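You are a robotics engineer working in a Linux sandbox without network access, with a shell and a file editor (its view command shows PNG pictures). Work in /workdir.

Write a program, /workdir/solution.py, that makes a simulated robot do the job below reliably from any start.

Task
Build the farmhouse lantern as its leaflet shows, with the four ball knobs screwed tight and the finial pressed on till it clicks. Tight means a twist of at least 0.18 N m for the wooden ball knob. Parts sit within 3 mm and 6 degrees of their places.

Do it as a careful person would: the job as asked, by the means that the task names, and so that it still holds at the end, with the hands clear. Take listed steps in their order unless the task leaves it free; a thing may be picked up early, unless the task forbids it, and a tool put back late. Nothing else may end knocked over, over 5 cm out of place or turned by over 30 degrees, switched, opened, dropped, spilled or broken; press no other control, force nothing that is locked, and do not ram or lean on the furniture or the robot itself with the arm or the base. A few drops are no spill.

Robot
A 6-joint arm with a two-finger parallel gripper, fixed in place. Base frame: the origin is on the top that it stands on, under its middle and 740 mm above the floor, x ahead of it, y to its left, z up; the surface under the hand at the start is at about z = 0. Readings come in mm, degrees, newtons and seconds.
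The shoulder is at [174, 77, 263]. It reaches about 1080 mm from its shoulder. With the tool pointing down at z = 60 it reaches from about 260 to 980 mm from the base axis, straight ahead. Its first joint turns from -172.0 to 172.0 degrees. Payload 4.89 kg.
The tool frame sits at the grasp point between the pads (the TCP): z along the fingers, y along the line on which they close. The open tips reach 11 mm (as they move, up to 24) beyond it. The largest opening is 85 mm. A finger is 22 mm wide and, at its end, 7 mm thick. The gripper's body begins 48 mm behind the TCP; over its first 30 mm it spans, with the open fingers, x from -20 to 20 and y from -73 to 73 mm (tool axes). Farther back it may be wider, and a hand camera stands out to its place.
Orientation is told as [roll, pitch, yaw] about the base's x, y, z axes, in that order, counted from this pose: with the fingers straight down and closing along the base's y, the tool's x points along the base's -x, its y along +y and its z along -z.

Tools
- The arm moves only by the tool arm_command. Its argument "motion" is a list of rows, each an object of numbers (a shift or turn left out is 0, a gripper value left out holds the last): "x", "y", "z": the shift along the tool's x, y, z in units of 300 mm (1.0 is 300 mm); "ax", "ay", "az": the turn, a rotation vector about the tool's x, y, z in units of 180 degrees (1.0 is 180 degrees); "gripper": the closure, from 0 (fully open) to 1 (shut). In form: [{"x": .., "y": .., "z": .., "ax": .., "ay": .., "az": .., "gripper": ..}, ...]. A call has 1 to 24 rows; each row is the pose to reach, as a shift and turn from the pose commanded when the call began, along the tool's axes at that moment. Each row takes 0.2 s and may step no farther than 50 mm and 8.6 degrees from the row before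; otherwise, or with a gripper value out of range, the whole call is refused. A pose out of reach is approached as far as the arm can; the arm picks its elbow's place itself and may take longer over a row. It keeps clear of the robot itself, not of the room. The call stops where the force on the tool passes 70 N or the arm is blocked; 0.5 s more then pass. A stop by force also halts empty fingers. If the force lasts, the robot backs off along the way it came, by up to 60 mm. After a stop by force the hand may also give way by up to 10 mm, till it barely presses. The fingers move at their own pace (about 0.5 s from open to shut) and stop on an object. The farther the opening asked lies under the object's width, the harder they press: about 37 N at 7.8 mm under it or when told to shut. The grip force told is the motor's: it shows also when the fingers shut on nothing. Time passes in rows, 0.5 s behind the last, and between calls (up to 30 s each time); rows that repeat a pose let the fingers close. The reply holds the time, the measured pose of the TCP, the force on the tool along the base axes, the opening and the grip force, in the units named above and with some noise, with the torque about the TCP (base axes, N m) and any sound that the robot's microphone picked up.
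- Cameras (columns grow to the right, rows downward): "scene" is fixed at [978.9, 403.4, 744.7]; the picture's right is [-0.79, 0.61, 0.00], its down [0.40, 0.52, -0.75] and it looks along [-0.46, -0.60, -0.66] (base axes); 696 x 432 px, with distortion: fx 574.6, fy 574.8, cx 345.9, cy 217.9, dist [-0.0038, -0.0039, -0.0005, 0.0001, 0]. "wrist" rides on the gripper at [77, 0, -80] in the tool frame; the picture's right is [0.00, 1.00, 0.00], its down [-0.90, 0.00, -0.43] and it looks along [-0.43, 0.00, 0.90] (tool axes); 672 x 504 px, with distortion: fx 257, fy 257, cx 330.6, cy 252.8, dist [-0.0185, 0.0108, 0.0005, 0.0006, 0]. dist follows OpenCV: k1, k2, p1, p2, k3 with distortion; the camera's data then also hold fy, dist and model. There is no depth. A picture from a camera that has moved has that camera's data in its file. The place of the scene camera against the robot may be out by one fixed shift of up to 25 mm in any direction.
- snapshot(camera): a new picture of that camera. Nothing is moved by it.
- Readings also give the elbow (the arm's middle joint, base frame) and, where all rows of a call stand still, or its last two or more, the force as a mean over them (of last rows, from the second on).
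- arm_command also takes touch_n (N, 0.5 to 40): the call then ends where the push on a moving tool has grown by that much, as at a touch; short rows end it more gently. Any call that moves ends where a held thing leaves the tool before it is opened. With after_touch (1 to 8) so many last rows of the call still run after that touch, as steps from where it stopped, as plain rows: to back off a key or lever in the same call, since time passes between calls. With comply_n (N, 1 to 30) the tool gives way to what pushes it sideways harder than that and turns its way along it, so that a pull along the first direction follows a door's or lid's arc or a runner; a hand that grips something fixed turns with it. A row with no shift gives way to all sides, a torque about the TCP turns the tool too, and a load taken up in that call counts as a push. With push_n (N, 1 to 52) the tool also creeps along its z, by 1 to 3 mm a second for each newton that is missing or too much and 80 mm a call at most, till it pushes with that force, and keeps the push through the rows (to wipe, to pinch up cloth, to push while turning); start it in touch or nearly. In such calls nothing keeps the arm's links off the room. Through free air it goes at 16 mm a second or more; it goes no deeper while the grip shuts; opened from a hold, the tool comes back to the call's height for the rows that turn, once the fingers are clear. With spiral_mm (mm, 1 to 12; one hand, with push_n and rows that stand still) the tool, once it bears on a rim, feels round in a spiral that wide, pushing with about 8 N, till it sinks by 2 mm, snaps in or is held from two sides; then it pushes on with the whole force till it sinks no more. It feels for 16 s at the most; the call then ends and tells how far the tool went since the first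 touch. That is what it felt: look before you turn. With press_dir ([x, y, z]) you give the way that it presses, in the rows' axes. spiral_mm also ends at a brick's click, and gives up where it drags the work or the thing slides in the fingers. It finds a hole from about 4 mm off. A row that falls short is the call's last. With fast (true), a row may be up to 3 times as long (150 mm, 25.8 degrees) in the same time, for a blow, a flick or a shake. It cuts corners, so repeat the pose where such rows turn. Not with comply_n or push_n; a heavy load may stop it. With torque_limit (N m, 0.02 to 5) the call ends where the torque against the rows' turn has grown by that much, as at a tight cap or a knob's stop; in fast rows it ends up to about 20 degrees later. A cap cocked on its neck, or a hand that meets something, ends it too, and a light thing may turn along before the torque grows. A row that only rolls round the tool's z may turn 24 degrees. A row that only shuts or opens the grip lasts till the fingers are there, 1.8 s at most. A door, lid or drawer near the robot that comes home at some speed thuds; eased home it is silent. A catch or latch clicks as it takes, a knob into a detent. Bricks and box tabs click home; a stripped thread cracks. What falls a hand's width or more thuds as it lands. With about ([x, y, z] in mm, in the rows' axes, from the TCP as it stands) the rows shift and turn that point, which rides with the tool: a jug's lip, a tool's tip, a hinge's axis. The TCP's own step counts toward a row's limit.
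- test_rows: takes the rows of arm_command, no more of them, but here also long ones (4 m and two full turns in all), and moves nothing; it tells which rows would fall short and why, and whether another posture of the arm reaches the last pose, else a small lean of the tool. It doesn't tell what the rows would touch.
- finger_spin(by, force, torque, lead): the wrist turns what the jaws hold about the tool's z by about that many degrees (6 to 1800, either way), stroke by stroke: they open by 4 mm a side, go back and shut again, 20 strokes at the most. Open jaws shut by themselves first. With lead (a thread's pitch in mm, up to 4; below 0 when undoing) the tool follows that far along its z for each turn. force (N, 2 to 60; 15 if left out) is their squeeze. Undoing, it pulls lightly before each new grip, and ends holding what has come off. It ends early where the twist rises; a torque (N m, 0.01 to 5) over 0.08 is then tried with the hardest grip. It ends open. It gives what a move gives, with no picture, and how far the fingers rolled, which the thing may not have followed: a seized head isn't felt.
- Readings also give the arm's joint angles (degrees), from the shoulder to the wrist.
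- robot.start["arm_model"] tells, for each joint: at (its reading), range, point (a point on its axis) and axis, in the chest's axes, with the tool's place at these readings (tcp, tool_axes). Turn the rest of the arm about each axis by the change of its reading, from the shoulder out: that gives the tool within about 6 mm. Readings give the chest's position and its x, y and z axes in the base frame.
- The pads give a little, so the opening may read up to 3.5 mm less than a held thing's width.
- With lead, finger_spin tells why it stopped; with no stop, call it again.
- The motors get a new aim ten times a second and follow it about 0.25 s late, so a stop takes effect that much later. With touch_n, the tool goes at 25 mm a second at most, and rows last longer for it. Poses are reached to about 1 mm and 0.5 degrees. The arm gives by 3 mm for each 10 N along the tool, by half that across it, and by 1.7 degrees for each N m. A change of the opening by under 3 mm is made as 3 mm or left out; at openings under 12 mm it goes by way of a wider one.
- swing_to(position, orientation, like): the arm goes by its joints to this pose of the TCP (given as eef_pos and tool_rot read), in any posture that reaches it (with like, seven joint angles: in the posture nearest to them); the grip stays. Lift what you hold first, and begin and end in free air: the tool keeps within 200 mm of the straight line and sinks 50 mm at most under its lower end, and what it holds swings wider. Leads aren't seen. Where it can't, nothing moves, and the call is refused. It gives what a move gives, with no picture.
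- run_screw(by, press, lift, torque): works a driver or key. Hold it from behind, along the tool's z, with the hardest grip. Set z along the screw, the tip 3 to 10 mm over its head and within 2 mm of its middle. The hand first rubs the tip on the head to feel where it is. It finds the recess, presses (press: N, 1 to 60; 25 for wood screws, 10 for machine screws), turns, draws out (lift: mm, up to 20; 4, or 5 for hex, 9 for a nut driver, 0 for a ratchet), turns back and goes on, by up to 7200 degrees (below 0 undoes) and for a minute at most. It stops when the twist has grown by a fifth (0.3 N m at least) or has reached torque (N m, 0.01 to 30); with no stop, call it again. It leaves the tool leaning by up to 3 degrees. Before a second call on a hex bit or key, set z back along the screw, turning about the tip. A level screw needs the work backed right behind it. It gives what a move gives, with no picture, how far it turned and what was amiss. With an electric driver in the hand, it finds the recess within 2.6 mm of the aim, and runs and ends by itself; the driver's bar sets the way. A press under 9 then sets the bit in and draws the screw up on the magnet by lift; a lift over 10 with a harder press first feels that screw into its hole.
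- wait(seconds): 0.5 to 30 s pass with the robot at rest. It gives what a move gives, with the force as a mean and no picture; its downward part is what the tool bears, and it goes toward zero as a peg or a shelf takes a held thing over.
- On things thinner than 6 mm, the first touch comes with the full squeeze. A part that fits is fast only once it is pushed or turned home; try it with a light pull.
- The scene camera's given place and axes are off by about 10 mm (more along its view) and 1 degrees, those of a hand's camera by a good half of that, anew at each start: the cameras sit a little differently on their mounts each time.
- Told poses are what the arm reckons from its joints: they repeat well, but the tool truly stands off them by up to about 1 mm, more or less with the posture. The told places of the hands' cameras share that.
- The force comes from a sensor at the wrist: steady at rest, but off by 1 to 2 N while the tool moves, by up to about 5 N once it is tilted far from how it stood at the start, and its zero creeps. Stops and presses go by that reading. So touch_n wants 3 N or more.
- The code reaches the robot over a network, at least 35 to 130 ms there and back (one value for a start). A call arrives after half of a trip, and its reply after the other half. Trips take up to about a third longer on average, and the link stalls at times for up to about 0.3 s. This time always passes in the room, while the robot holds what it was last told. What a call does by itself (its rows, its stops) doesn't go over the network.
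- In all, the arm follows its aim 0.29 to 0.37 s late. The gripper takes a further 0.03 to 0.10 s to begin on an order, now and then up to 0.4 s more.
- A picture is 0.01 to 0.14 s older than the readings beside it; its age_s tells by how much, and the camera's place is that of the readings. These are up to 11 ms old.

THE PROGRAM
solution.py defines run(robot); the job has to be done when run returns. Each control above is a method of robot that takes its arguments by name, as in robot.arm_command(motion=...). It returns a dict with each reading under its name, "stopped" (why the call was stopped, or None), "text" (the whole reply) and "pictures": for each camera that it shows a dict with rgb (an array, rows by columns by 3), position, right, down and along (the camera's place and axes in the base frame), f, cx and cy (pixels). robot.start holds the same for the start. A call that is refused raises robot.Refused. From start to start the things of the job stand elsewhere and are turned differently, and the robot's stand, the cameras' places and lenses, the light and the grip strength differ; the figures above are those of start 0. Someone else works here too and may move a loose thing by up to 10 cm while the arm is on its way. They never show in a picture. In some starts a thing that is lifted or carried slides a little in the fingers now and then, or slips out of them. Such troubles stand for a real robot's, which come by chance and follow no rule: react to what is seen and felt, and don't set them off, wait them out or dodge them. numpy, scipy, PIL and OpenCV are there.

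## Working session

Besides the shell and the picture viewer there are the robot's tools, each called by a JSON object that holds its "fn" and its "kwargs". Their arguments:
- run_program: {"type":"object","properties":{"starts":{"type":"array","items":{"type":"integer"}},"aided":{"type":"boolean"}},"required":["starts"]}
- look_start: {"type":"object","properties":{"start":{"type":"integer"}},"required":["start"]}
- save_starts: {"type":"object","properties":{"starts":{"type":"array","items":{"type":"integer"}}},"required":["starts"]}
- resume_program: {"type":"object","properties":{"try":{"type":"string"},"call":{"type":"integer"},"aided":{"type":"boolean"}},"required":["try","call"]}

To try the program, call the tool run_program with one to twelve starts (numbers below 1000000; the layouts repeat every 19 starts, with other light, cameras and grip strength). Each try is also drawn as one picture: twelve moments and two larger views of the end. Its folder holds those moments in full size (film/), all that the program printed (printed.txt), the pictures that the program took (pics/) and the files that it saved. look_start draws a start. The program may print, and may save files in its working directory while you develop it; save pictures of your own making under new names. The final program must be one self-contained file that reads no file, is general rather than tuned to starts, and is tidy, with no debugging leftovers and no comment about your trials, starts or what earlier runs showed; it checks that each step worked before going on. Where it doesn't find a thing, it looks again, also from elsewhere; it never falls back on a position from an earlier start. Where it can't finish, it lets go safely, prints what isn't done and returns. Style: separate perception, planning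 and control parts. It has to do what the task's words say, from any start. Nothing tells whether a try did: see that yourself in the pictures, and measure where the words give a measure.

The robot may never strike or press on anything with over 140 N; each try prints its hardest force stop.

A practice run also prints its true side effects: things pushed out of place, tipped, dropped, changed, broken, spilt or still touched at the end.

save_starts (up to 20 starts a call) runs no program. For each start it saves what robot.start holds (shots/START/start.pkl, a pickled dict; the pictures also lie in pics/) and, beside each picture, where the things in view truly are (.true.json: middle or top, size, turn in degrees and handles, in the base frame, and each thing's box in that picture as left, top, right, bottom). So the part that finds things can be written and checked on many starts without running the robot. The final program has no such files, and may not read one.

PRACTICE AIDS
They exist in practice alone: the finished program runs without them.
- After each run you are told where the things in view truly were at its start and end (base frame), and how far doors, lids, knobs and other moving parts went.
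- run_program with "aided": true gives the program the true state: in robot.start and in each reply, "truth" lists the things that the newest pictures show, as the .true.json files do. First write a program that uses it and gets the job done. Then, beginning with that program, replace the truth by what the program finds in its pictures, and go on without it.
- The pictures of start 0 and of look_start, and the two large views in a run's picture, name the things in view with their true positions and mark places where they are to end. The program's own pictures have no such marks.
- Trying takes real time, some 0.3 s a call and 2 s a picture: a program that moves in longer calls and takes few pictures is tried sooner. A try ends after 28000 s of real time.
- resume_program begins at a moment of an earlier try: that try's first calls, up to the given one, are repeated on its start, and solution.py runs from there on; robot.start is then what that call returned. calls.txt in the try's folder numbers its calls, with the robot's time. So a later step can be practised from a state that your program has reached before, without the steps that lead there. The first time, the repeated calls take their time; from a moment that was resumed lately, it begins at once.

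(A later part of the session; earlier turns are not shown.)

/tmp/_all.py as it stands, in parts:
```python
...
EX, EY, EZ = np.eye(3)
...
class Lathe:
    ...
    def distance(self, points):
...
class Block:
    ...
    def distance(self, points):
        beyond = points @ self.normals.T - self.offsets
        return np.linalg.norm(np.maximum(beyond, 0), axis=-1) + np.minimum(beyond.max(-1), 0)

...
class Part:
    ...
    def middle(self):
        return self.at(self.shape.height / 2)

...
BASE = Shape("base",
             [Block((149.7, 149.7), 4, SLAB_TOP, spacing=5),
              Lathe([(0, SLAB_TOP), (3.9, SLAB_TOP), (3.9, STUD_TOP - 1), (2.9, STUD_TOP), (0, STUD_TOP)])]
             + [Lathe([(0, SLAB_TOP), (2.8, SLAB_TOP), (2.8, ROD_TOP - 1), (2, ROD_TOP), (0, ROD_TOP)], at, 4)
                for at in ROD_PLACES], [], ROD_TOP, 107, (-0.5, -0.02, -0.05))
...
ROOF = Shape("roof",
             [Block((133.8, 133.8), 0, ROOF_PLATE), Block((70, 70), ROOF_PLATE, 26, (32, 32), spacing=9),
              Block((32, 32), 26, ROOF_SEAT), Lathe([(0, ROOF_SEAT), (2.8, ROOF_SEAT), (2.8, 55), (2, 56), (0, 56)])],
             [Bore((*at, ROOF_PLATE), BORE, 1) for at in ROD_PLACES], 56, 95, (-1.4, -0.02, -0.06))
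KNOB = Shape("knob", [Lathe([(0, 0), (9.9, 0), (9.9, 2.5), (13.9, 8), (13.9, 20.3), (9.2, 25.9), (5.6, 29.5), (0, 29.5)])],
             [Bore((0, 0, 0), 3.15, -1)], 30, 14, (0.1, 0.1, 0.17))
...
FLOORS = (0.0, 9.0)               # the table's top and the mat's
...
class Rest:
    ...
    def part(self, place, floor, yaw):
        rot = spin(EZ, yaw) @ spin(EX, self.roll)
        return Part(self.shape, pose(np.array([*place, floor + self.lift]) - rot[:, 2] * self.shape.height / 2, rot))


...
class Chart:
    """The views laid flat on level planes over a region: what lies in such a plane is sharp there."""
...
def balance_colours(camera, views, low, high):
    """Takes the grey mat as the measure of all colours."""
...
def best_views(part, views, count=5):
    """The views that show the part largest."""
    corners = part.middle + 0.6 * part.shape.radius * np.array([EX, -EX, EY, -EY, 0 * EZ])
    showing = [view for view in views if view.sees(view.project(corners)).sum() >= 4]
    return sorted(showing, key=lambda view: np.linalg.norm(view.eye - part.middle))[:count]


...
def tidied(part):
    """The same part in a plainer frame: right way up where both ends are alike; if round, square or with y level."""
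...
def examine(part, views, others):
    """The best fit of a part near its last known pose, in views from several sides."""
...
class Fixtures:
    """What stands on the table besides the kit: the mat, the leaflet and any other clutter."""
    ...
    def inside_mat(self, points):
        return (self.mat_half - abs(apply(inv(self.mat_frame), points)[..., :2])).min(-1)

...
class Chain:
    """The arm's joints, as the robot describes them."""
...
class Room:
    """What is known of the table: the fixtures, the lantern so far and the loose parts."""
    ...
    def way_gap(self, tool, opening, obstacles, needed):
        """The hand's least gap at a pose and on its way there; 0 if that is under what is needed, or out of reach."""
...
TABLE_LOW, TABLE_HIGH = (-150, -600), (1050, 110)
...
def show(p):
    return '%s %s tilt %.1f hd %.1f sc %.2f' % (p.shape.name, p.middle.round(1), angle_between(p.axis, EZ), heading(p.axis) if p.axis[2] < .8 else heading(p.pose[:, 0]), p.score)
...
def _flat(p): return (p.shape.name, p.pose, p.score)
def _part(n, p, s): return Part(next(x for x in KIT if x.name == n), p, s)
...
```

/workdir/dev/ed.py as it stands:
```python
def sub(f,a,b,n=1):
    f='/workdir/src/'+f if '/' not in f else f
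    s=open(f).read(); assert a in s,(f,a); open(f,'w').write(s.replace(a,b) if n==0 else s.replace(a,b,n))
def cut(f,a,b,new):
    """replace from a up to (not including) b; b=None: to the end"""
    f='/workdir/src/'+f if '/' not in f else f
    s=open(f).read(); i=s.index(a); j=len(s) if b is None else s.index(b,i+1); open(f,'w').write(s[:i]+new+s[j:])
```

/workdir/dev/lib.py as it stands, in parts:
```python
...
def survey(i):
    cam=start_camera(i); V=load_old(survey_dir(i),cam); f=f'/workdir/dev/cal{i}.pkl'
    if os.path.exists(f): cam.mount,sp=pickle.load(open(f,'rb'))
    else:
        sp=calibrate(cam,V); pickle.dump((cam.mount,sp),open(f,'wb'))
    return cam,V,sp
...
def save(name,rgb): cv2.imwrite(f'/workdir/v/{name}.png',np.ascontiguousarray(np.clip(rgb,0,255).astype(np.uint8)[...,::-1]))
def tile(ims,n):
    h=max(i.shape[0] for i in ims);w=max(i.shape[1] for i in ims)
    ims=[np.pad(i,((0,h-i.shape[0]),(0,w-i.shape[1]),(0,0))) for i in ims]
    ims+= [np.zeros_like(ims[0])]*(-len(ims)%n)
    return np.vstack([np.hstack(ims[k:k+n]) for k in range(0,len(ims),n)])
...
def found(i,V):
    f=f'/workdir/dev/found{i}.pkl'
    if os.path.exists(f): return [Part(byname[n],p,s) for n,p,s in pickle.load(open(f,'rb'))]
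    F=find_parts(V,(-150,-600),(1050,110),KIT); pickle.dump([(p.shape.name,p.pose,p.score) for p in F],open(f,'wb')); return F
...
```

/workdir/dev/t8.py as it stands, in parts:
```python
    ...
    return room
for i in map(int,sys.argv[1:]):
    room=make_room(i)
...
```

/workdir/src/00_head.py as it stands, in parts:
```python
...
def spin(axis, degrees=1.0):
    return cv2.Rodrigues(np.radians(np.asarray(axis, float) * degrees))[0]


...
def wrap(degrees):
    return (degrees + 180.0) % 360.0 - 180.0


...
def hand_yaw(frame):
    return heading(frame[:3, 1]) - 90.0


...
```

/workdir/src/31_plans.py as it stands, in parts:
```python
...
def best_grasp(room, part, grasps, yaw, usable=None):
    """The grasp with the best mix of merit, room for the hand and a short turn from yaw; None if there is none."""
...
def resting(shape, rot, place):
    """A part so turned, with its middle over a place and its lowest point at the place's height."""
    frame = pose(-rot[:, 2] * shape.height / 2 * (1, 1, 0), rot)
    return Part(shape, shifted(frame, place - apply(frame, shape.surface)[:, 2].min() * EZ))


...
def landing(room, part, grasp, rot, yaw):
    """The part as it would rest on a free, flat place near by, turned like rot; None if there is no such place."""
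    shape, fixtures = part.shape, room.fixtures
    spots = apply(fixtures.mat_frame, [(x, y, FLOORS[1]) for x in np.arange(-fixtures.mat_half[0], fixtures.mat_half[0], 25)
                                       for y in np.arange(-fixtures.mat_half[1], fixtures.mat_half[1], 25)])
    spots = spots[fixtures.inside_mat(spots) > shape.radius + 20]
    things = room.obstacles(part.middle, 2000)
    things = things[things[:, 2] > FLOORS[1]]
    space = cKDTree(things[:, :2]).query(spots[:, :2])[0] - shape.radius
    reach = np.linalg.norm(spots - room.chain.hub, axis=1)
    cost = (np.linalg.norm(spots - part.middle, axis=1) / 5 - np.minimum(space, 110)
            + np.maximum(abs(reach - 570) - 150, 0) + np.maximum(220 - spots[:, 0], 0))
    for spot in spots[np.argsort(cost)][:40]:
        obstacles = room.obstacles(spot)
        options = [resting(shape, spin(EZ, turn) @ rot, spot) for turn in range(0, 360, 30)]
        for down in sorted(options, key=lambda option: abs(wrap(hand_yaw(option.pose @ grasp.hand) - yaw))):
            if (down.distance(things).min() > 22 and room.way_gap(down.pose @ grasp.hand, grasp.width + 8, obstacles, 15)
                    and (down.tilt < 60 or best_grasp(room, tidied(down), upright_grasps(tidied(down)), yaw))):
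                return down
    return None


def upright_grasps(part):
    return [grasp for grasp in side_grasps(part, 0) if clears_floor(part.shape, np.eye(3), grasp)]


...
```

View /workdir/v/a.png

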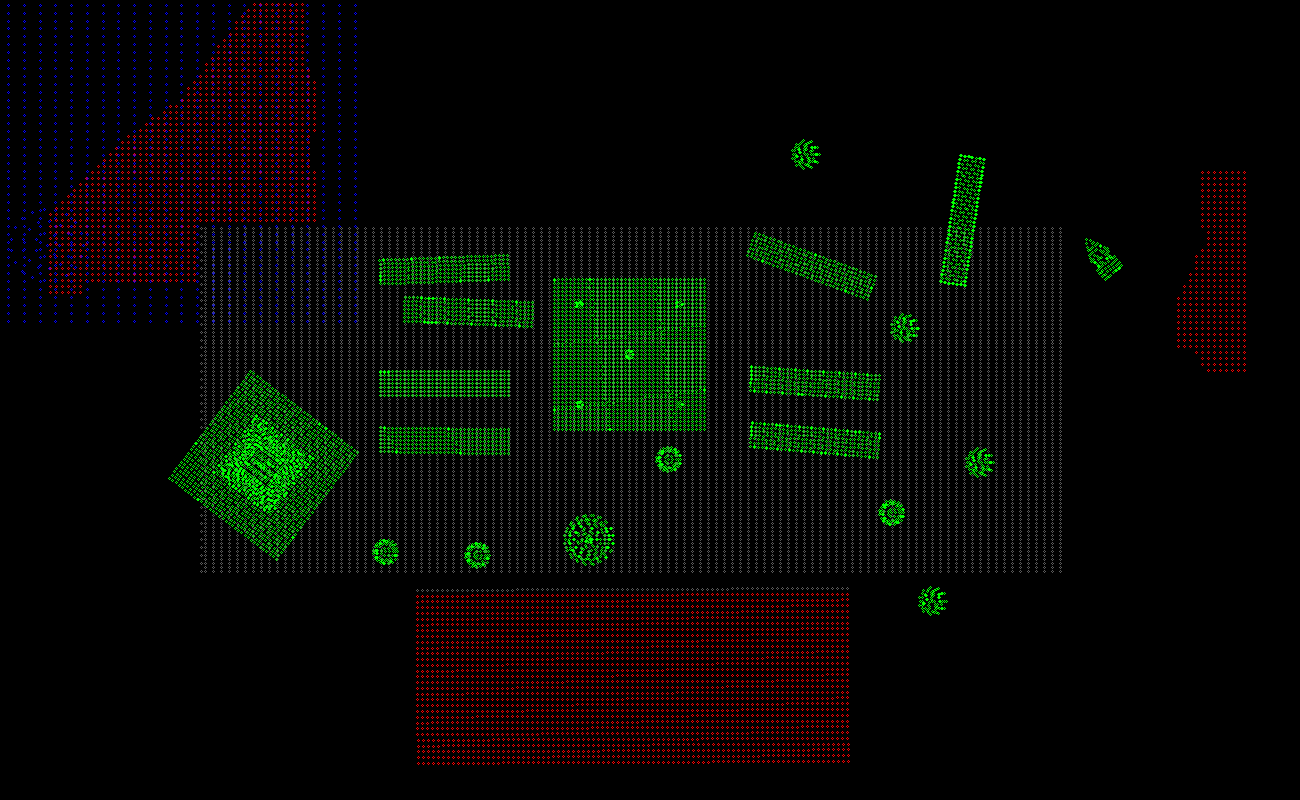

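```bash
cd /workdir && python - <<'E'
exec(open('/workdir/dev/ed.py').read())
cut('31_plans.py','    spots = spots[fixtures.inside_mat(spots)','def upright_grasps','''    things = room.obstacles(part.middle, 2000)
    things = things[things[:, 2] > FLOORS[1]]
    space = np.minimum(cKDTree(things[:, :2]).query(spots[:, :2])[0], fixtures.inside_mat(spots) + 25)
    reach = np.linalg.norm(spots - room.chain.hub, axis=1)
    cost = (np.linalg.norm(spots - part.middle, axis=1) / 5 - np.minimum(space - shape.radius, 110)
            + np.maximum(abs(reach - 570) - 150, 0) + np.maximum(220 - spots[:, 0], 0))
    order = np.argsort(cost)
    for spot in spots[order[space[order] > 40]][:60]:
        obstacles = room.obstacles(spot)
        options = [resting(shape, spin(EZ, turn) @ rot, spot) for turn in range(0, 360, 30)]
        for down in sorted(options, key=lambda option: abs(wrap(hand_yaw(option.pose @ grasp.hand) - yaw))):
            if (fixtures.inside_mat(down.surface).min() > 8 and down.distance(things).min() > 20
                    and room.way_gap(down.pose @ grasp.hand, grasp.width + 8, obstacles, 12)
                    and (down.tilt < 60 or best_grasp(room, tidied(down), upright_grasps(tidied(down)), yaw))):
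                return down
    return None


''')
print('edited')
E
python /tmp/t.py | sed -n 2p
cat >> dev/lib.py <<'E'
def make_room(i):
    f=f'/workdir/dev/room{i}.pkl'
    st=pickle.load(open(f'/workdir/shots/{i}/start.pkl','rb'))
    if not os.path.exists(f):
        lo,hi=TABLE_LOW,TABLE_HIGH
        cam,V,sp=survey(i); balance_colours(cam,V,lo,hi); F=found(i,V)
        room=Room(Chain(st),Fixtures(Chart(V,lo,hi),sp,[p for p in F if p.shape in (BASE,ROOF)]),F)
        room.base=examine(room.base,best_views(room.base,V),[])
        room.loose=[examine(p,best_views(p,V),[]) if abs(room.fixtures.inside_mat(p.middle))<p.shape.radius and p.shape is not KNOB else p for p in room.loose]
        pickle.dump(({**room.fixtures.__dict__,'chart':None},[_flat(p) for p in room.parts]),open(f,'wb'))
    d,P=pickle.load(open(f,'rb')); fx=Fixtures.__new__(Fixtures); fx.__dict__.update(d)
    return Room(Chain(st),fx,[_part(*p) for p in P])
def topmap(room,s=1,x0=-200,y0=100,w=1300,h=800):
    fx=room.fixtures; im=np.zeros((int(h*s),int(w*s),3),np.uint8)
    for P,c in ((fx.points,(90,90,90)),(fx.points[fx.points[:,2]>9],(255,0,0)),(room.STAND,(0,0,255)),*[(p.surface,(0,255,0)) for p in room.parts]):
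        for x,y,z in P[::2]: cv2.circle(im,(int((x-x0)*s),int((y0-y)*s)),1,c)
    return im
E
python - <<'E'
exec(open('/workdir/dev/ed.py').read())
cut('/workdir/dev/t8.py','lo,hi=','for i in map','')
E
cat > /tmp/t.py <<'E'
exec(open('/workdir/dev/lib.py').read())
ims=[]
for i,c in ((0,(78,-278)),(2,(245,-170)),(3,(274,-113)),(11,(173,-119))):
    room=make_room(i); p=min(room.loose,key=lambda q:np.linalg.norm(q.middle[:2]-c)); print(i,show(p),show(room.base))
    ims.append(topmap(room,1,-150,50,700,600))
save('a',tile(ims,2))
E
python /tmp/t.py
```

```text
edited
cup [ 526.5 -421.    20. ] tilt 0.0 hd 0.0 sc 0.00 0.040750980377197266
0 rail [  77.7 -277.9   15.3] tilt 0.9 hd 27.1 sc 0.78 base [478.7 -76.2  92.9] tilt 3.2 hd 58.3 sc 0.79
2 rail [ 244.7 -170.5   14.2] tilt 0.2 hd 1.9 sc 0.75 base [ 418.2 -205.6   97.1] tilt 0.1 hd 19.9 sc 0.65
3 rail [ 273.6 -113.1    6.4] tilt 0.8 hd 176.0 sc 0.79 base [ 455.9 -186.    97.2] tilt 0.2 hd 86.7 sc 0.74
11 rail [ 173.4 -119.1   13.7] tilt 7.2 hd 88.9 sc 0.77 base [ 380.3 -251.3   96.5] tilt 0.1 hd 0.9 sc 0.74
```

View /workdir/v/a.png

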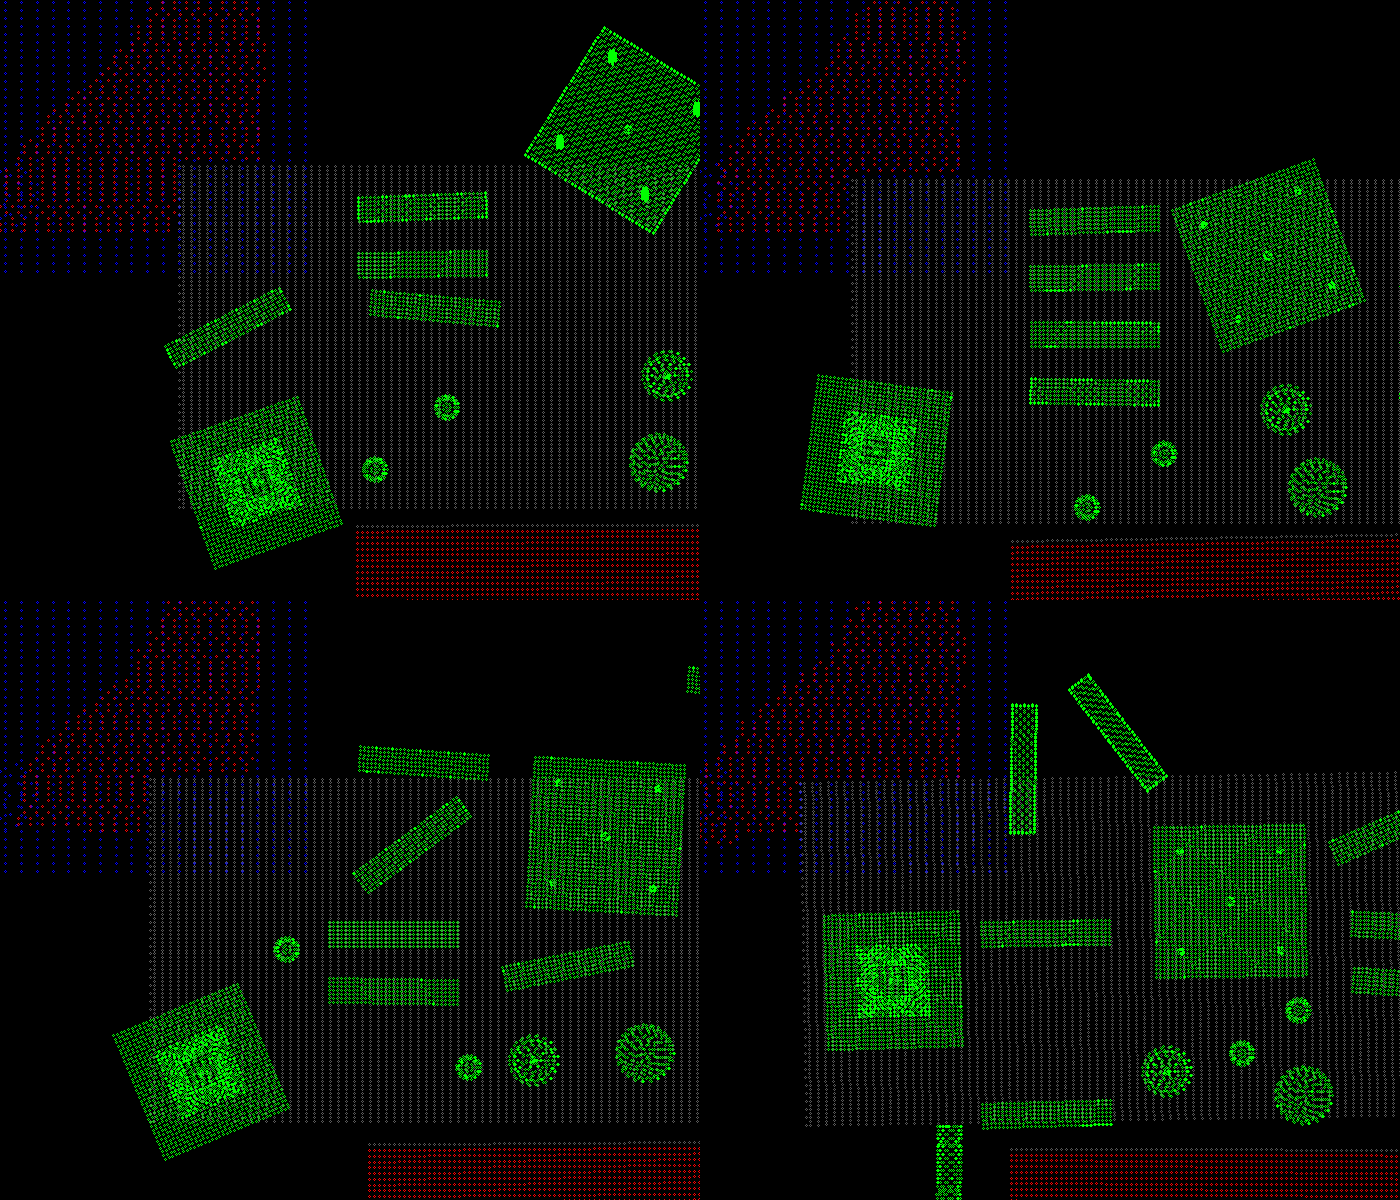

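```bash
cd /workdir && wc -l src/*.py && ls dev runs
```

```text
  110 src/00_head.py
   38 src/10_shapes.py
  169 src/11_solids.py
  116 src/12_kit.py
  149 src/20_camera.py
  114 src/21_fit.py
  190 src/22_search.py
   64 src/23_fixtures.py
  188 src/30_room.py
  187 src/31_plans.py
   92 src/40_arm.py
  408 src/50_job.py
 1825 total
dev:
all.sh
ba0.py
base0.py
build.py
cal0.pkl
cal1.pkl
cal10.pkl
cal11.pkl
cal12.pkl
cal13.pkl
cal14.pkl
cal15.pkl
cal16.pkl
cal17.pkl
cal18.pkl
cal2.pkl
cal3.pkl
cal4.pkl
cal5.pkl
cal6.pkl
cal7.pkl
cal8.pkl
cal9.pkl
debug.py
ed.py
found0.pkl
found1.pkl
found10.pkl
found11.pkl
found12.pkl
found13.pkl
found14.pkl
found15.pkl
found16.pkl
found17.pkl
found18.pkl
found2.pkl
found3.pkl
found4.pkl
found5.pkl
found6.pkl
found7.pkl
found8.pkl
found9.pkl
lg.sh
lib.py
meas.py
meas2.py
pics.py
room0.pkl
room11.pkl
room2.pkl
room3.pkl
show.sh
t1.py
t2.py
t3.py
t4.py
t5.py
t6.py
t7.py
t8.py
t9.py
t9b.py
x_selfcol.py

runs:
002_start0
003_start4
004_start18
005_start1
006_start0
006_start2
006_start3
006_start4
006_start5
006_start6
006_start7
006_start8
006_start9
007_start10
007_start11
007_start12
007_start13
007_start14
007_start15
007_start16
007_start17
007_start18
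008_start12
009_start4
010_start4
011_start4
012_start4
013_start4
014_start4
015_start4
016_start1
016_start12
016_start5
016_start6
017_start1
017_start12
017_start5
017_start6
```

```bash
cd /workdir && cat src/50_job.py
```

```text
# ======================================================================================================================
# The job
# ======================================================================================================================

TABLE_LOW, TABLE_HIGH = (-150, -600), (1050, 110)
SURVEY = [((600, -100, 290), 0, 0), ((830, -100, 270), 0, 0), ((800, -330, 270), 0, 0), ((800, -350, 270), -70, 0),
          ((600, -370, 290), -90, 0), ((400, -370, 290), -90, 0), ((190, -400, 290), -110, 0), ((130, -400, 290), -170, 0),
          ((300, -280, 290), -180, 0), ((500, -200, 290), -180, 0), ((500, -200, 290), -90, 25), ((500, -250, 290), 0, -20),
          ((400, -130, 290), 70, 0), ((680, -130, 290), 90, 0)]
SEARCH_PLACES = [np.array([x, y, FLOORS[1]]) for x in (30, 280, 540, 800) for y in (-480, -260, -40) if x > 100 or y < -300]
SEARCH_REACH = 180.0
PROBES = [(0, 0), (0, 0), (1.8, 0), (-1.8, 0), (0, 1.8), (0, -1.8)]
ENTERED = {KNOB: 3.5, FINIAL: 4.0}    # how far these slip on to their pins before they resist
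KNOB_TORQUE, KNOB_PITCH = 0.27, 1.0
FINIAL_PUSHES = (12, 18, 25)


class Builder:
    def __init__(self, robot):
        self.arm, self.chain = Arm(robot), Chain(robot.start)
        self.room = None
        self.held = None          # the part in the hand, in the tool's frame
        self.width = None         # the opening at which it was gripped
        self.last_place = None    # where a part was last handled
        self.doubts = []          # places where things may not be as they were last seen
        self.hung = None          # a part that hangs on the rods above its seat
        self.lantern_lost = False

    # ---- moving ----

    def move(self, *keys, **options):
        """Goes through the key poses; tells whether a touch ended the move."""
        stopped = self.arm.through(*keys, **options)
        if self.held and self.arm.opening < self.width - 5:
            name, self.held = self.held.shape.name, None
            self.doubts.append(self.arm.tool[:3, 3] * (1, 1, 0))
            raise Slipped(f"the {name} slipped out of the fingers")
        if stopped and "touch_n" not in options or stopped == "out of reach":
            raise Trouble(f"the arm was stopped: {stopped}")
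        return bool(stopped)

    def travel(self, goal, opening=None, then=None):
        """Goes over everything to a pose, if the robot can get there and on to a further one."""
        arm = self.arm
        keys = self.room.route(arm.aim, goal, max(arm.opening, opening or 0), self.held)
        ends = [goal] if then is None else [goal, then]
        if not arm.can_follow(keys[:-1] + ends):
            self.room.shunned.append((ends[-1], 2))
            raise OutOfReach("a pose is out of the robot's reach")
        self.move(*keys, opening=opening)

    # ---- looking ----

    def survey(self):
        """Looks over the whole table, calibrates the camera and finds the kit."""
        arm, views = self.arm, []
        self.move(shifted(arm.tool, max(300 - arm.tool[2, 3], 0) * EZ))
        for place, yaw, lean in SURVEY:
            self.move(pose(place, hand_down(yaw, lean)))
            views.append(arm.look())
        specks = calibrate(arm.camera, views)
        balance_colours(arm.camera, views, TABLE_LOW, TABLE_HIGH)
        parts = find_parts(views, TABLE_LOW, TABLE_HIGH, KIT)
        if not any(part.shape is BASE for part in parts):
            raise Trouble("the base was not found")
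        parts = [examine(part, best_views(part, views, 8), parts) if part.shape is BASE else part for part in parts]
        for _ in range(3):
            refine_mount(arm.camera, [(part, best_views(part, views, 8)) for part in parts if part.score > 0.55], parts)
            parts = [fit(part, best_views(part, views, 8), stiffness(3, 3), (3, 2), parts) for part in parts]
        fixtures = Fixtures(Chart(views, TABLE_LOW, TABLE_HIGH), specks, [part for part in parts if part.shape in (BASE, ROOF)])
        self.room = Room(self.chain, fixtures, [tidied(part) for part in parts])
        self.last_place = self.room.base.middle
        trace("survey", *[show(part) for part in self.room.parts], sep="\n")  #D

    def look_at(self, place, count, distance):
        """Views of a place from several sides."""
        views = []
        for tool in look_poses(self.room, place, self.arm.yaw, distance, views):
            with contextlib.suppress(OutOfReach):
                self.travel(tool, None if self.held else FULL_OPENING)
                views.append(self.arm.look())
            if len(views) == count:
                break
        return views

    def recheck(self, part, views):
        """Puts a new fit of a loose part in the place of the old one; strikes the part out if it is not there."""
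        room = self.room
        room.loose.remove(part)
        seen = examine(part, views, room.near(part.middle, 150))
        trace("examine", show(part), "->", show(seen), len(views))  #D
        sketch(views[-1], [seen], room.near(part.middle, 150), views[:-1])  #D
        if not credible(seen):
            return None
        room.loose.append(seen)
        return seen

    def look_about(self, place):
        """Takes stock of the loose parts round a place."""
        room, views = self.room, self.look_at(place, 4, 210)
        for part in list(room.loose):
            if np.linalg.norm((part.middle - place)[:2]) < SEARCH_REACH and len(best_views(part, views)) > 1:
                self.recheck(part, best_views(part, views))
        found = find_parts(views, place[:2] - SEARCH_REACH, place[:2] + SEARCH_REACH, room.missing(), room.parts)
        trace("look about", place, [show(part) for part in found])  #D
        room.loose += [part for part in found if credible(part)]

    def find(self, step):
        """A loose part for the step, seen from close by; the table is searched if none is where it was."""
        places = [self.last_place] + sorted(SEARCH_PLACES, key=lambda place: np.linalg.norm(place - self.last_place))
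        for _ in range(2 * len(places)):
            part = easiest(self.room, step, self.arm.yaw)
            if part:
                place = part.at(min(part.shape.height / 2, 25))
                views = self.look_at(place, 3 if part.shape is KNOB else 2, 125 + part.shape.radius / 3)
                seen = self.recheck(part, views) if len(views) > 1 else part
                if seen:
                    return seen
                self.look_about(place * (1, 1, 0))
            elif places:
                self.look_about(places.pop(0))
        raise Trouble(f"no {step.shape.name} was found")

    def find_lantern(self):
        """Finds the lantern anew, after someone has moved it."""
        room = self.room
        views, place = self.look_at(room.base.middle, 4, 270), room.base.middle[:2]
        found = find_parts(views, place - 240, place + 240, {BASE: 1}, room.loose)
        trace("lantern", [show(part) for part in found])  #D
        if found:
            turns = [found[0].pose @ pose(rot=spin(EZ, turn)) for turn in range(0, 360, 90)]
            room.base = Part(BASE, min(turns, key=lambda frame: frame[:3, 0] @ -room.base.pose[:3, 0]))
            room.base = examine(room.base, views, room.lantern[1:])
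        self.lantern_lost = False

    def sight(self, step):
        """Sees the held part and what it goes on to in one picture."""
        room, view = self.room, self.arm.look()
        held, landmark = fit_held(self.held, view), room.landmark
        others = [part for part in room.lantern if part.shape is not landmark.shape] + [held]
        seen = fit(landmark, [view], stiffness((3, 3, 0.5), (0.3, 0.3, 2)), (8, 4, 2, 2), others)
        base = room.base.moved(seen.pose @ inv(landmark.pose))
        shown = [held, seen]  #D
        if landmark.shape is ROOF:
            pin = step.pin.moved(base.pose)
            seen_pin = fit(pin, [view], stiffness((1.5, 1.5, 0.05), 0.05), (4, 2, 2), [held])
            base = base.moved(pose(seen_pin.middle - pin.middle))
            trace("pin %.2f" % seen_pin.score, seen_pin.middle - pin.middle); shown.append(seen_pin)  #D
        now = held.moved(inv(view.tool))  #D
        trace("sight held %.2f" % held.score, now.pose[:3, 3], (now.pose - self.held.pose)[:3, 3], turn_of(now.pose @ inv(self.held.pose)), "base %.2f" % seen.score, (base.at(178) - room.base.at(178)), turn_of(base.pose @ inv(room.base.pose)))  #D
        sketch(view, shown, others)  #D
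        if seen.score < 0.3:
            self.lantern_lost = True
            raise Trouble("the lantern is no longer where it was")
        if held.score < 0.3:
            raise Trouble(f"the {step.shape.name} has shifted in the fingers")
        self.held, room.base = held.moved(inv(view.tool)), base

    def sees_on_lantern(self, part, views):
        """The part as the views show it, if it is on the lantern where it is expected; else None."""
        seen = fit(part, views, stiffness((1, 1, 4), 2, self.room.base.pose), (8, 4, 2, 2), self.room.lantern)
        trace("placed %.2f" % seen.score, (inv(part.pose) @ seen.pose)[:3, 3], angle_between(seen.axis, part.axis))  #D
        if views: sketch(views[-1], [seen], self.room.lantern, views[:-1])  #D
        return seen if seen.score > 0.42 and np.linalg.norm(seen.middle - part.middle) < 4 else None

    def check_seat(self, step):
        """Makes sure that the step's part is on its seat, from where the hand is or else from several sides."""
        room, seat = self.room, self.room.seat(step)
        if self.sees_on_lantern(seat, [self.arm.look()]):
            return
        views = self.look_at(seat.middle, 3, 190)
        if self.sees_on_lantern(seat, views):
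            return
        if step.seat[2, 3] < LEDGE < step.entry:
            self.hung = self.sees_on_lantern(seat.moved(pose((LEDGE - step.seat[2, 3] - 1) * seat.axis)), views)
        if self.hung:
            room.loose.append(self.hung)
        else:
            self.doubts.append(room.base.middle * (1, 1, 0))
        raise Trouble(f"the {step.shape.name} is not on its seat")

    # ---- handling ----

    def take(self, part, grasp):
        arm, room, name = self.arm, self.room, part.shape.name
        tool = part.pose @ grasp.hand
        self.travel(backed(tool, APPROACH), grasp.opening, tool)
        view = arm.look()
        seen = fit(part, [view], stiffness((4, 4, 0.5), (0.7, 0.7, 4)), (8, 4, 2, 2), room.without(part).near(part.middle, 150))
        trace("pregrasp", show(part), "->", show(seen))  #D
        sketch(view, [seen])  #D
        self.last_place = part.middle * (1, 1, 0)
        self.doubts.append(self.last_place)
        if seen.score < 0.55 * part.score or np.linalg.norm(seen.middle - part.middle) > 4:
            raise Trouble(f"the {name} is no longer where it was")
        part.pose = seen.pose
        tool = part.pose @ grasp.hand
        self.move(backed(tool, 35))
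        if self.move(tool, pace=10, touch_n=5) and np.linalg.norm((arm.tool - tool)[:3, 3]) > 2.5:
            room.shunned.append((tool, 1))
            raise Trouble(f"the fingers met something on the way to the {name}")
        arm.set_opening(0)
        held = Part(part.shape, inv(grasp.hand))
        held.pose[[0, 2], 3] = (inv(arm.tool) @ part.pose)[[0, 2], 3]
        view = arm.look()  #D
        trace("gripped %.2f" % fit_held(held, view).score, arm.opening, (fit_held(held, view).moved(inv(view.tool)).pose - held.pose)[:3, 3])  #D
        if not -5 < arm.opening - grasp.width < 3 or (part.shape is RAIL and fit_held(held, arm.look()).score < 0.55):
            raise Trouble(f"the {name} was missed")
        self.doubts.pop()
        room.loose.remove(part)
        self.held, self.width = held, arm.opening
        self.move(shifted(arm.aim, 25 * EZ), pace=15)

    def release(self, spare):
        self.arm.set_opening(self.width + spare)
        self.held = None
        self.move(backed(self.arm.aim, 12), backed(self.arm.aim, APPROACH), pace=30)

    def set_down(self, down):
        """Sets the held part down on the mat."""
        arm, tool = self.arm, down.pose @ inv(self.held.pose)
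        self.travel(shifted(tool, 30 * EZ), then=tool)
        self.move(shifted(tool, -4 * EZ), pace=6, touch_n=4)
        trace("down", (arm.tool - tool)[:3, 3])  #D
        self.last_place = down.middle * (1, 1, 0)
        if (arm.tool - tool)[2, 3] > 11:
            self.doubts.append(self.last_place)
            raise Trouble(f"something is in the way of setting the {down.shape.name} down")
        self.release(10)
        if down.shape is RAIL:
            down = resting(RAIL, spin(EZ, heading(down.pose[:3, 0])), self.last_place + FLOORS[1] * EZ)
        self.room.loose.append(tidied(Part(down.shape, down.pose, 1.0)))

    def put_aside(self):
        """Sets the held part down on a free place, the right way up if the hand's hold allows it."""
        arm, shape = self.arm, self.held.shape
        part, grasp = self.held.moved(arm.tool), Grasp(inv(self.held.pose), self.width, self.width + 10, 0)
        for rot in (np.eye(3), spin(EY, 90), part.pose[:3, :3]):
            down = clears_floor(shape, rot, grasp) and landing(self.room, part, grasp, rot, arm.yaw)
            if down:
                return self.set_down(down)
        raise Trouble(f"there is no room to set the {shape.name} down")

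    def withdraw(self):
        """Gets the hand out from between things."""
        arm = self.arm
        if arm.tool[2, 3] < ROD_TOP + 80:
            if not self.held:
                arm.set_opening(min(arm.opening + 10, FULL_OPENING))
            self.move(backed(arm.aim, 40), shifted(backed(arm.aim, 40), 30 * EZ), pace=20)

    def fetch(self, step):
        """Takes a part for the step in the hand, after standing it up or moving it if need be."""
        for _ in range(5):
            part, self.hung = self.hung or self.find(step), None
            plan = plan_pick(self.room, part, step, self.arm.yaw)
            if plan is None:
                raise Trouble(f"the hand can't get at the {step.shape.name}")
            grasp, down = plan
            trace("plan", show(part), "merit %.0f" % grasp.merit, "lean %.0f" % angle_between((part.pose @ grasp.hand)[:3, 2], -EZ), down and show(down))  #D
            self.take(part, grasp)
            if down is None:
                return
            self.set_down(down)
        raise Trouble(f"the {step.shape.name} does not stay as it is set down")

    def plan_seat(self, step):
        plan = seating(self.room, step, self.held, self.arm.yaw)
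        if plan is None:
            raise Trouble(f"the hand has no room to set the {step.shape.name} on")
        return plan

    def wriggle(self, twist):
        """Circles the held part while it bears lightly on a ledge, so that it slips past it."""
        start = self.arm.aim
        self.move(*(start @ pose((0.7 + 0.5 * share) * level(1080 * share) + (1 + 1.5 * share) * EZ,
                                 spin(EZ, twist * np.sin(4 * np.pi * share))) for share in np.linspace(0, 1, 19)),
                  start @ pose(2.5 * EZ))

    def lower(self, step, aim, short):
        """Lowers the held part from over its entry; tells whether it went as deep as it should."""
        arm, up, stalls, left = self.arm, self.room.base.axis, 0, step.rise
        while True:
            self.move(shifted(aim, (short - 2) * up), pace=5, touch_n=5)
            before, left = left, (arm.tool - aim)[:3, 3] @ up
            trace("left", left, "rise", step.rise, "short", short, (inv(self.room.seat(step).pose) @ arm.tool @ self.held.pose)[:3, 3])  #D
            if left < (step.rise - ENTERED[step.shape] if step.shape in ENTERED else short + 3.5):
                return True
            stalls += before - left < 8
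            if stalls > (1 if left > step.rise - 12 else 3):
                return False
            self.wriggle(0.8 if step.shape in (RAIL, ROOF) else 0)

    def insert(self, step):
        """Threads the held part on and lowers it as far as the hand can go; gives the hand's pose for the seat."""
        room = self.room
        tool, short = self.plan_seat(step)
        self.travel(shifted(tool, max(step.rise, ROD_TOP - step.seat[2, 3] - 40) * room.base.axis) @ pose(step.view_from),
                    then=shifted(tool, short * room.base.axis))
        if step.entry < ROD_TOP:
            self.sight(step)
        for probe in PROBES:
            tool, up = self.plan_seat(step)[0], room.base.axis
            self.move(shifted(tool, step.rise * up) @ pose(step.view_from), pace=30)
            self.sight(step)
            tool, short = self.plan_seat(step)
            aim, up = tool @ pose((*probe, 0)), room.base.axis
            self.move(shifted(aim, (step.rise + 14) * up), shifted(aim, (step.rise + 5) * up))
            if self.lower(step, aim, short):
                return aim
            self.move(shifted(aim, (step.rise + 10) * up), pace=15)
        raise Trouble(f"the {step.shape.name} does not go on")

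    def screw_tight(self, seated):
        """Screws the held knob down its rod till the twist is high enough."""
        arm, up = self.arm, self.room.base.axis
        self.held = None
        for _ in range(5):
            if arm.screw(1440, KNOB_TORQUE, KNOB_PITCH):
                return
            left = max((arm.tool - seated)[:3, 3] @ up, 0)
            self.move(pose(seated[:3, 3] + left * up, align(arm.tool[:3, 2], -up) @ arm.tool[:3, :3]))
        raise Trouble("the knob does not get tight")

    def press_home(self, seated, clicks):
        """Presses the held finial on, harder each time, till one more click is heard or it withstands a light pull."""
        arm, up = self.arm, self.room.base.axis
        for push in FINIAL_PUSHES:
            self.move(shifted(seated, -(2 + 0.3 * push) * up), pace=2, touch_n=push)
            trace("pressed", push, (arm.tool - seated)[:3, 3] @ up)  #D
            self.move(shifted(seated, (arm.tool - seated)[:3, 3] @ up * up))
            if arm.clicks > clicks:
                return
        if not self.move(shifted(arm.aim, 8 * up), pace=2, touch_n=5):
            raise Trouble("the finial does not click")

    def set_on(self, step):
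        clicks = self.arm.clicks
        try:
            seated = self.insert(step)
            if step.shape is KNOB:
                self.screw_tight(seated)
            if step.shape is FINIAL:
                self.press_home(seated, clicks)
            self.release(14 if step.shape is KNOB else 10)
        except Slipped:
            if step.shape in (KNOB, FINIAL) or np.linalg.norm((self.doubts[-1] - self.room.seat(step).middle)[:2]) > 25:
                raise
            self.doubts.pop()
            self.withdraw()
        self.check_seat(step)

    # ---- the whole job ----

    def recover(self):
        """Gets back to a known state after a trouble: the hand free and empty, and the table as it is now."""
        self.withdraw()
        if self.lantern_lost:
            self.find_lantern()
        while self.doubts:
            self.look_about(self.doubts.pop())
        if self.held:
            self.put_aside()

    def do_step(self, step):
        for attempt in range(8):
            try:
                if attempt:
                    self.recover()
                self.fetch(step)
                self.set_on(step)
                self.room.built.append(step)
                return
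            except Trouble as trouble:
                trace("TROUBLE", trouble)  #D
                last = trouble
        raise last

    def build(self):
        if self.room is None:
            self.survey()
        for step in leaflet_steps()[len(self.room.built):]:
            checkpoint(self, step)  #D
            self.do_step(step)

    def leave(self):
        """Lets go of what is held, and takes the hand well clear."""
        for action in (self.withdraw, self.put_aside):
            with contextlib.suppress(Trouble):
                if self.held:
                    action()
        with contextlib.suppress(Trouble):
            self.withdraw()
            self.move(shifted(self.arm.aim, max(380 - self.arm.tool[2, 3], 0) * EZ))


def run(robot):
    builder = Builder(robot)
    resume(builder)  #D
    try:
        builder.build()
        print("The lantern is built.")
    except Trouble as trouble:
        rest = leaflet_steps()[len(builder.room.built) if builder.room else 0:]
        print(f"Stopped because {trouble}. Not done: {', '.join(step.shape.name for step in rest)}.")
    builder.leave()
```

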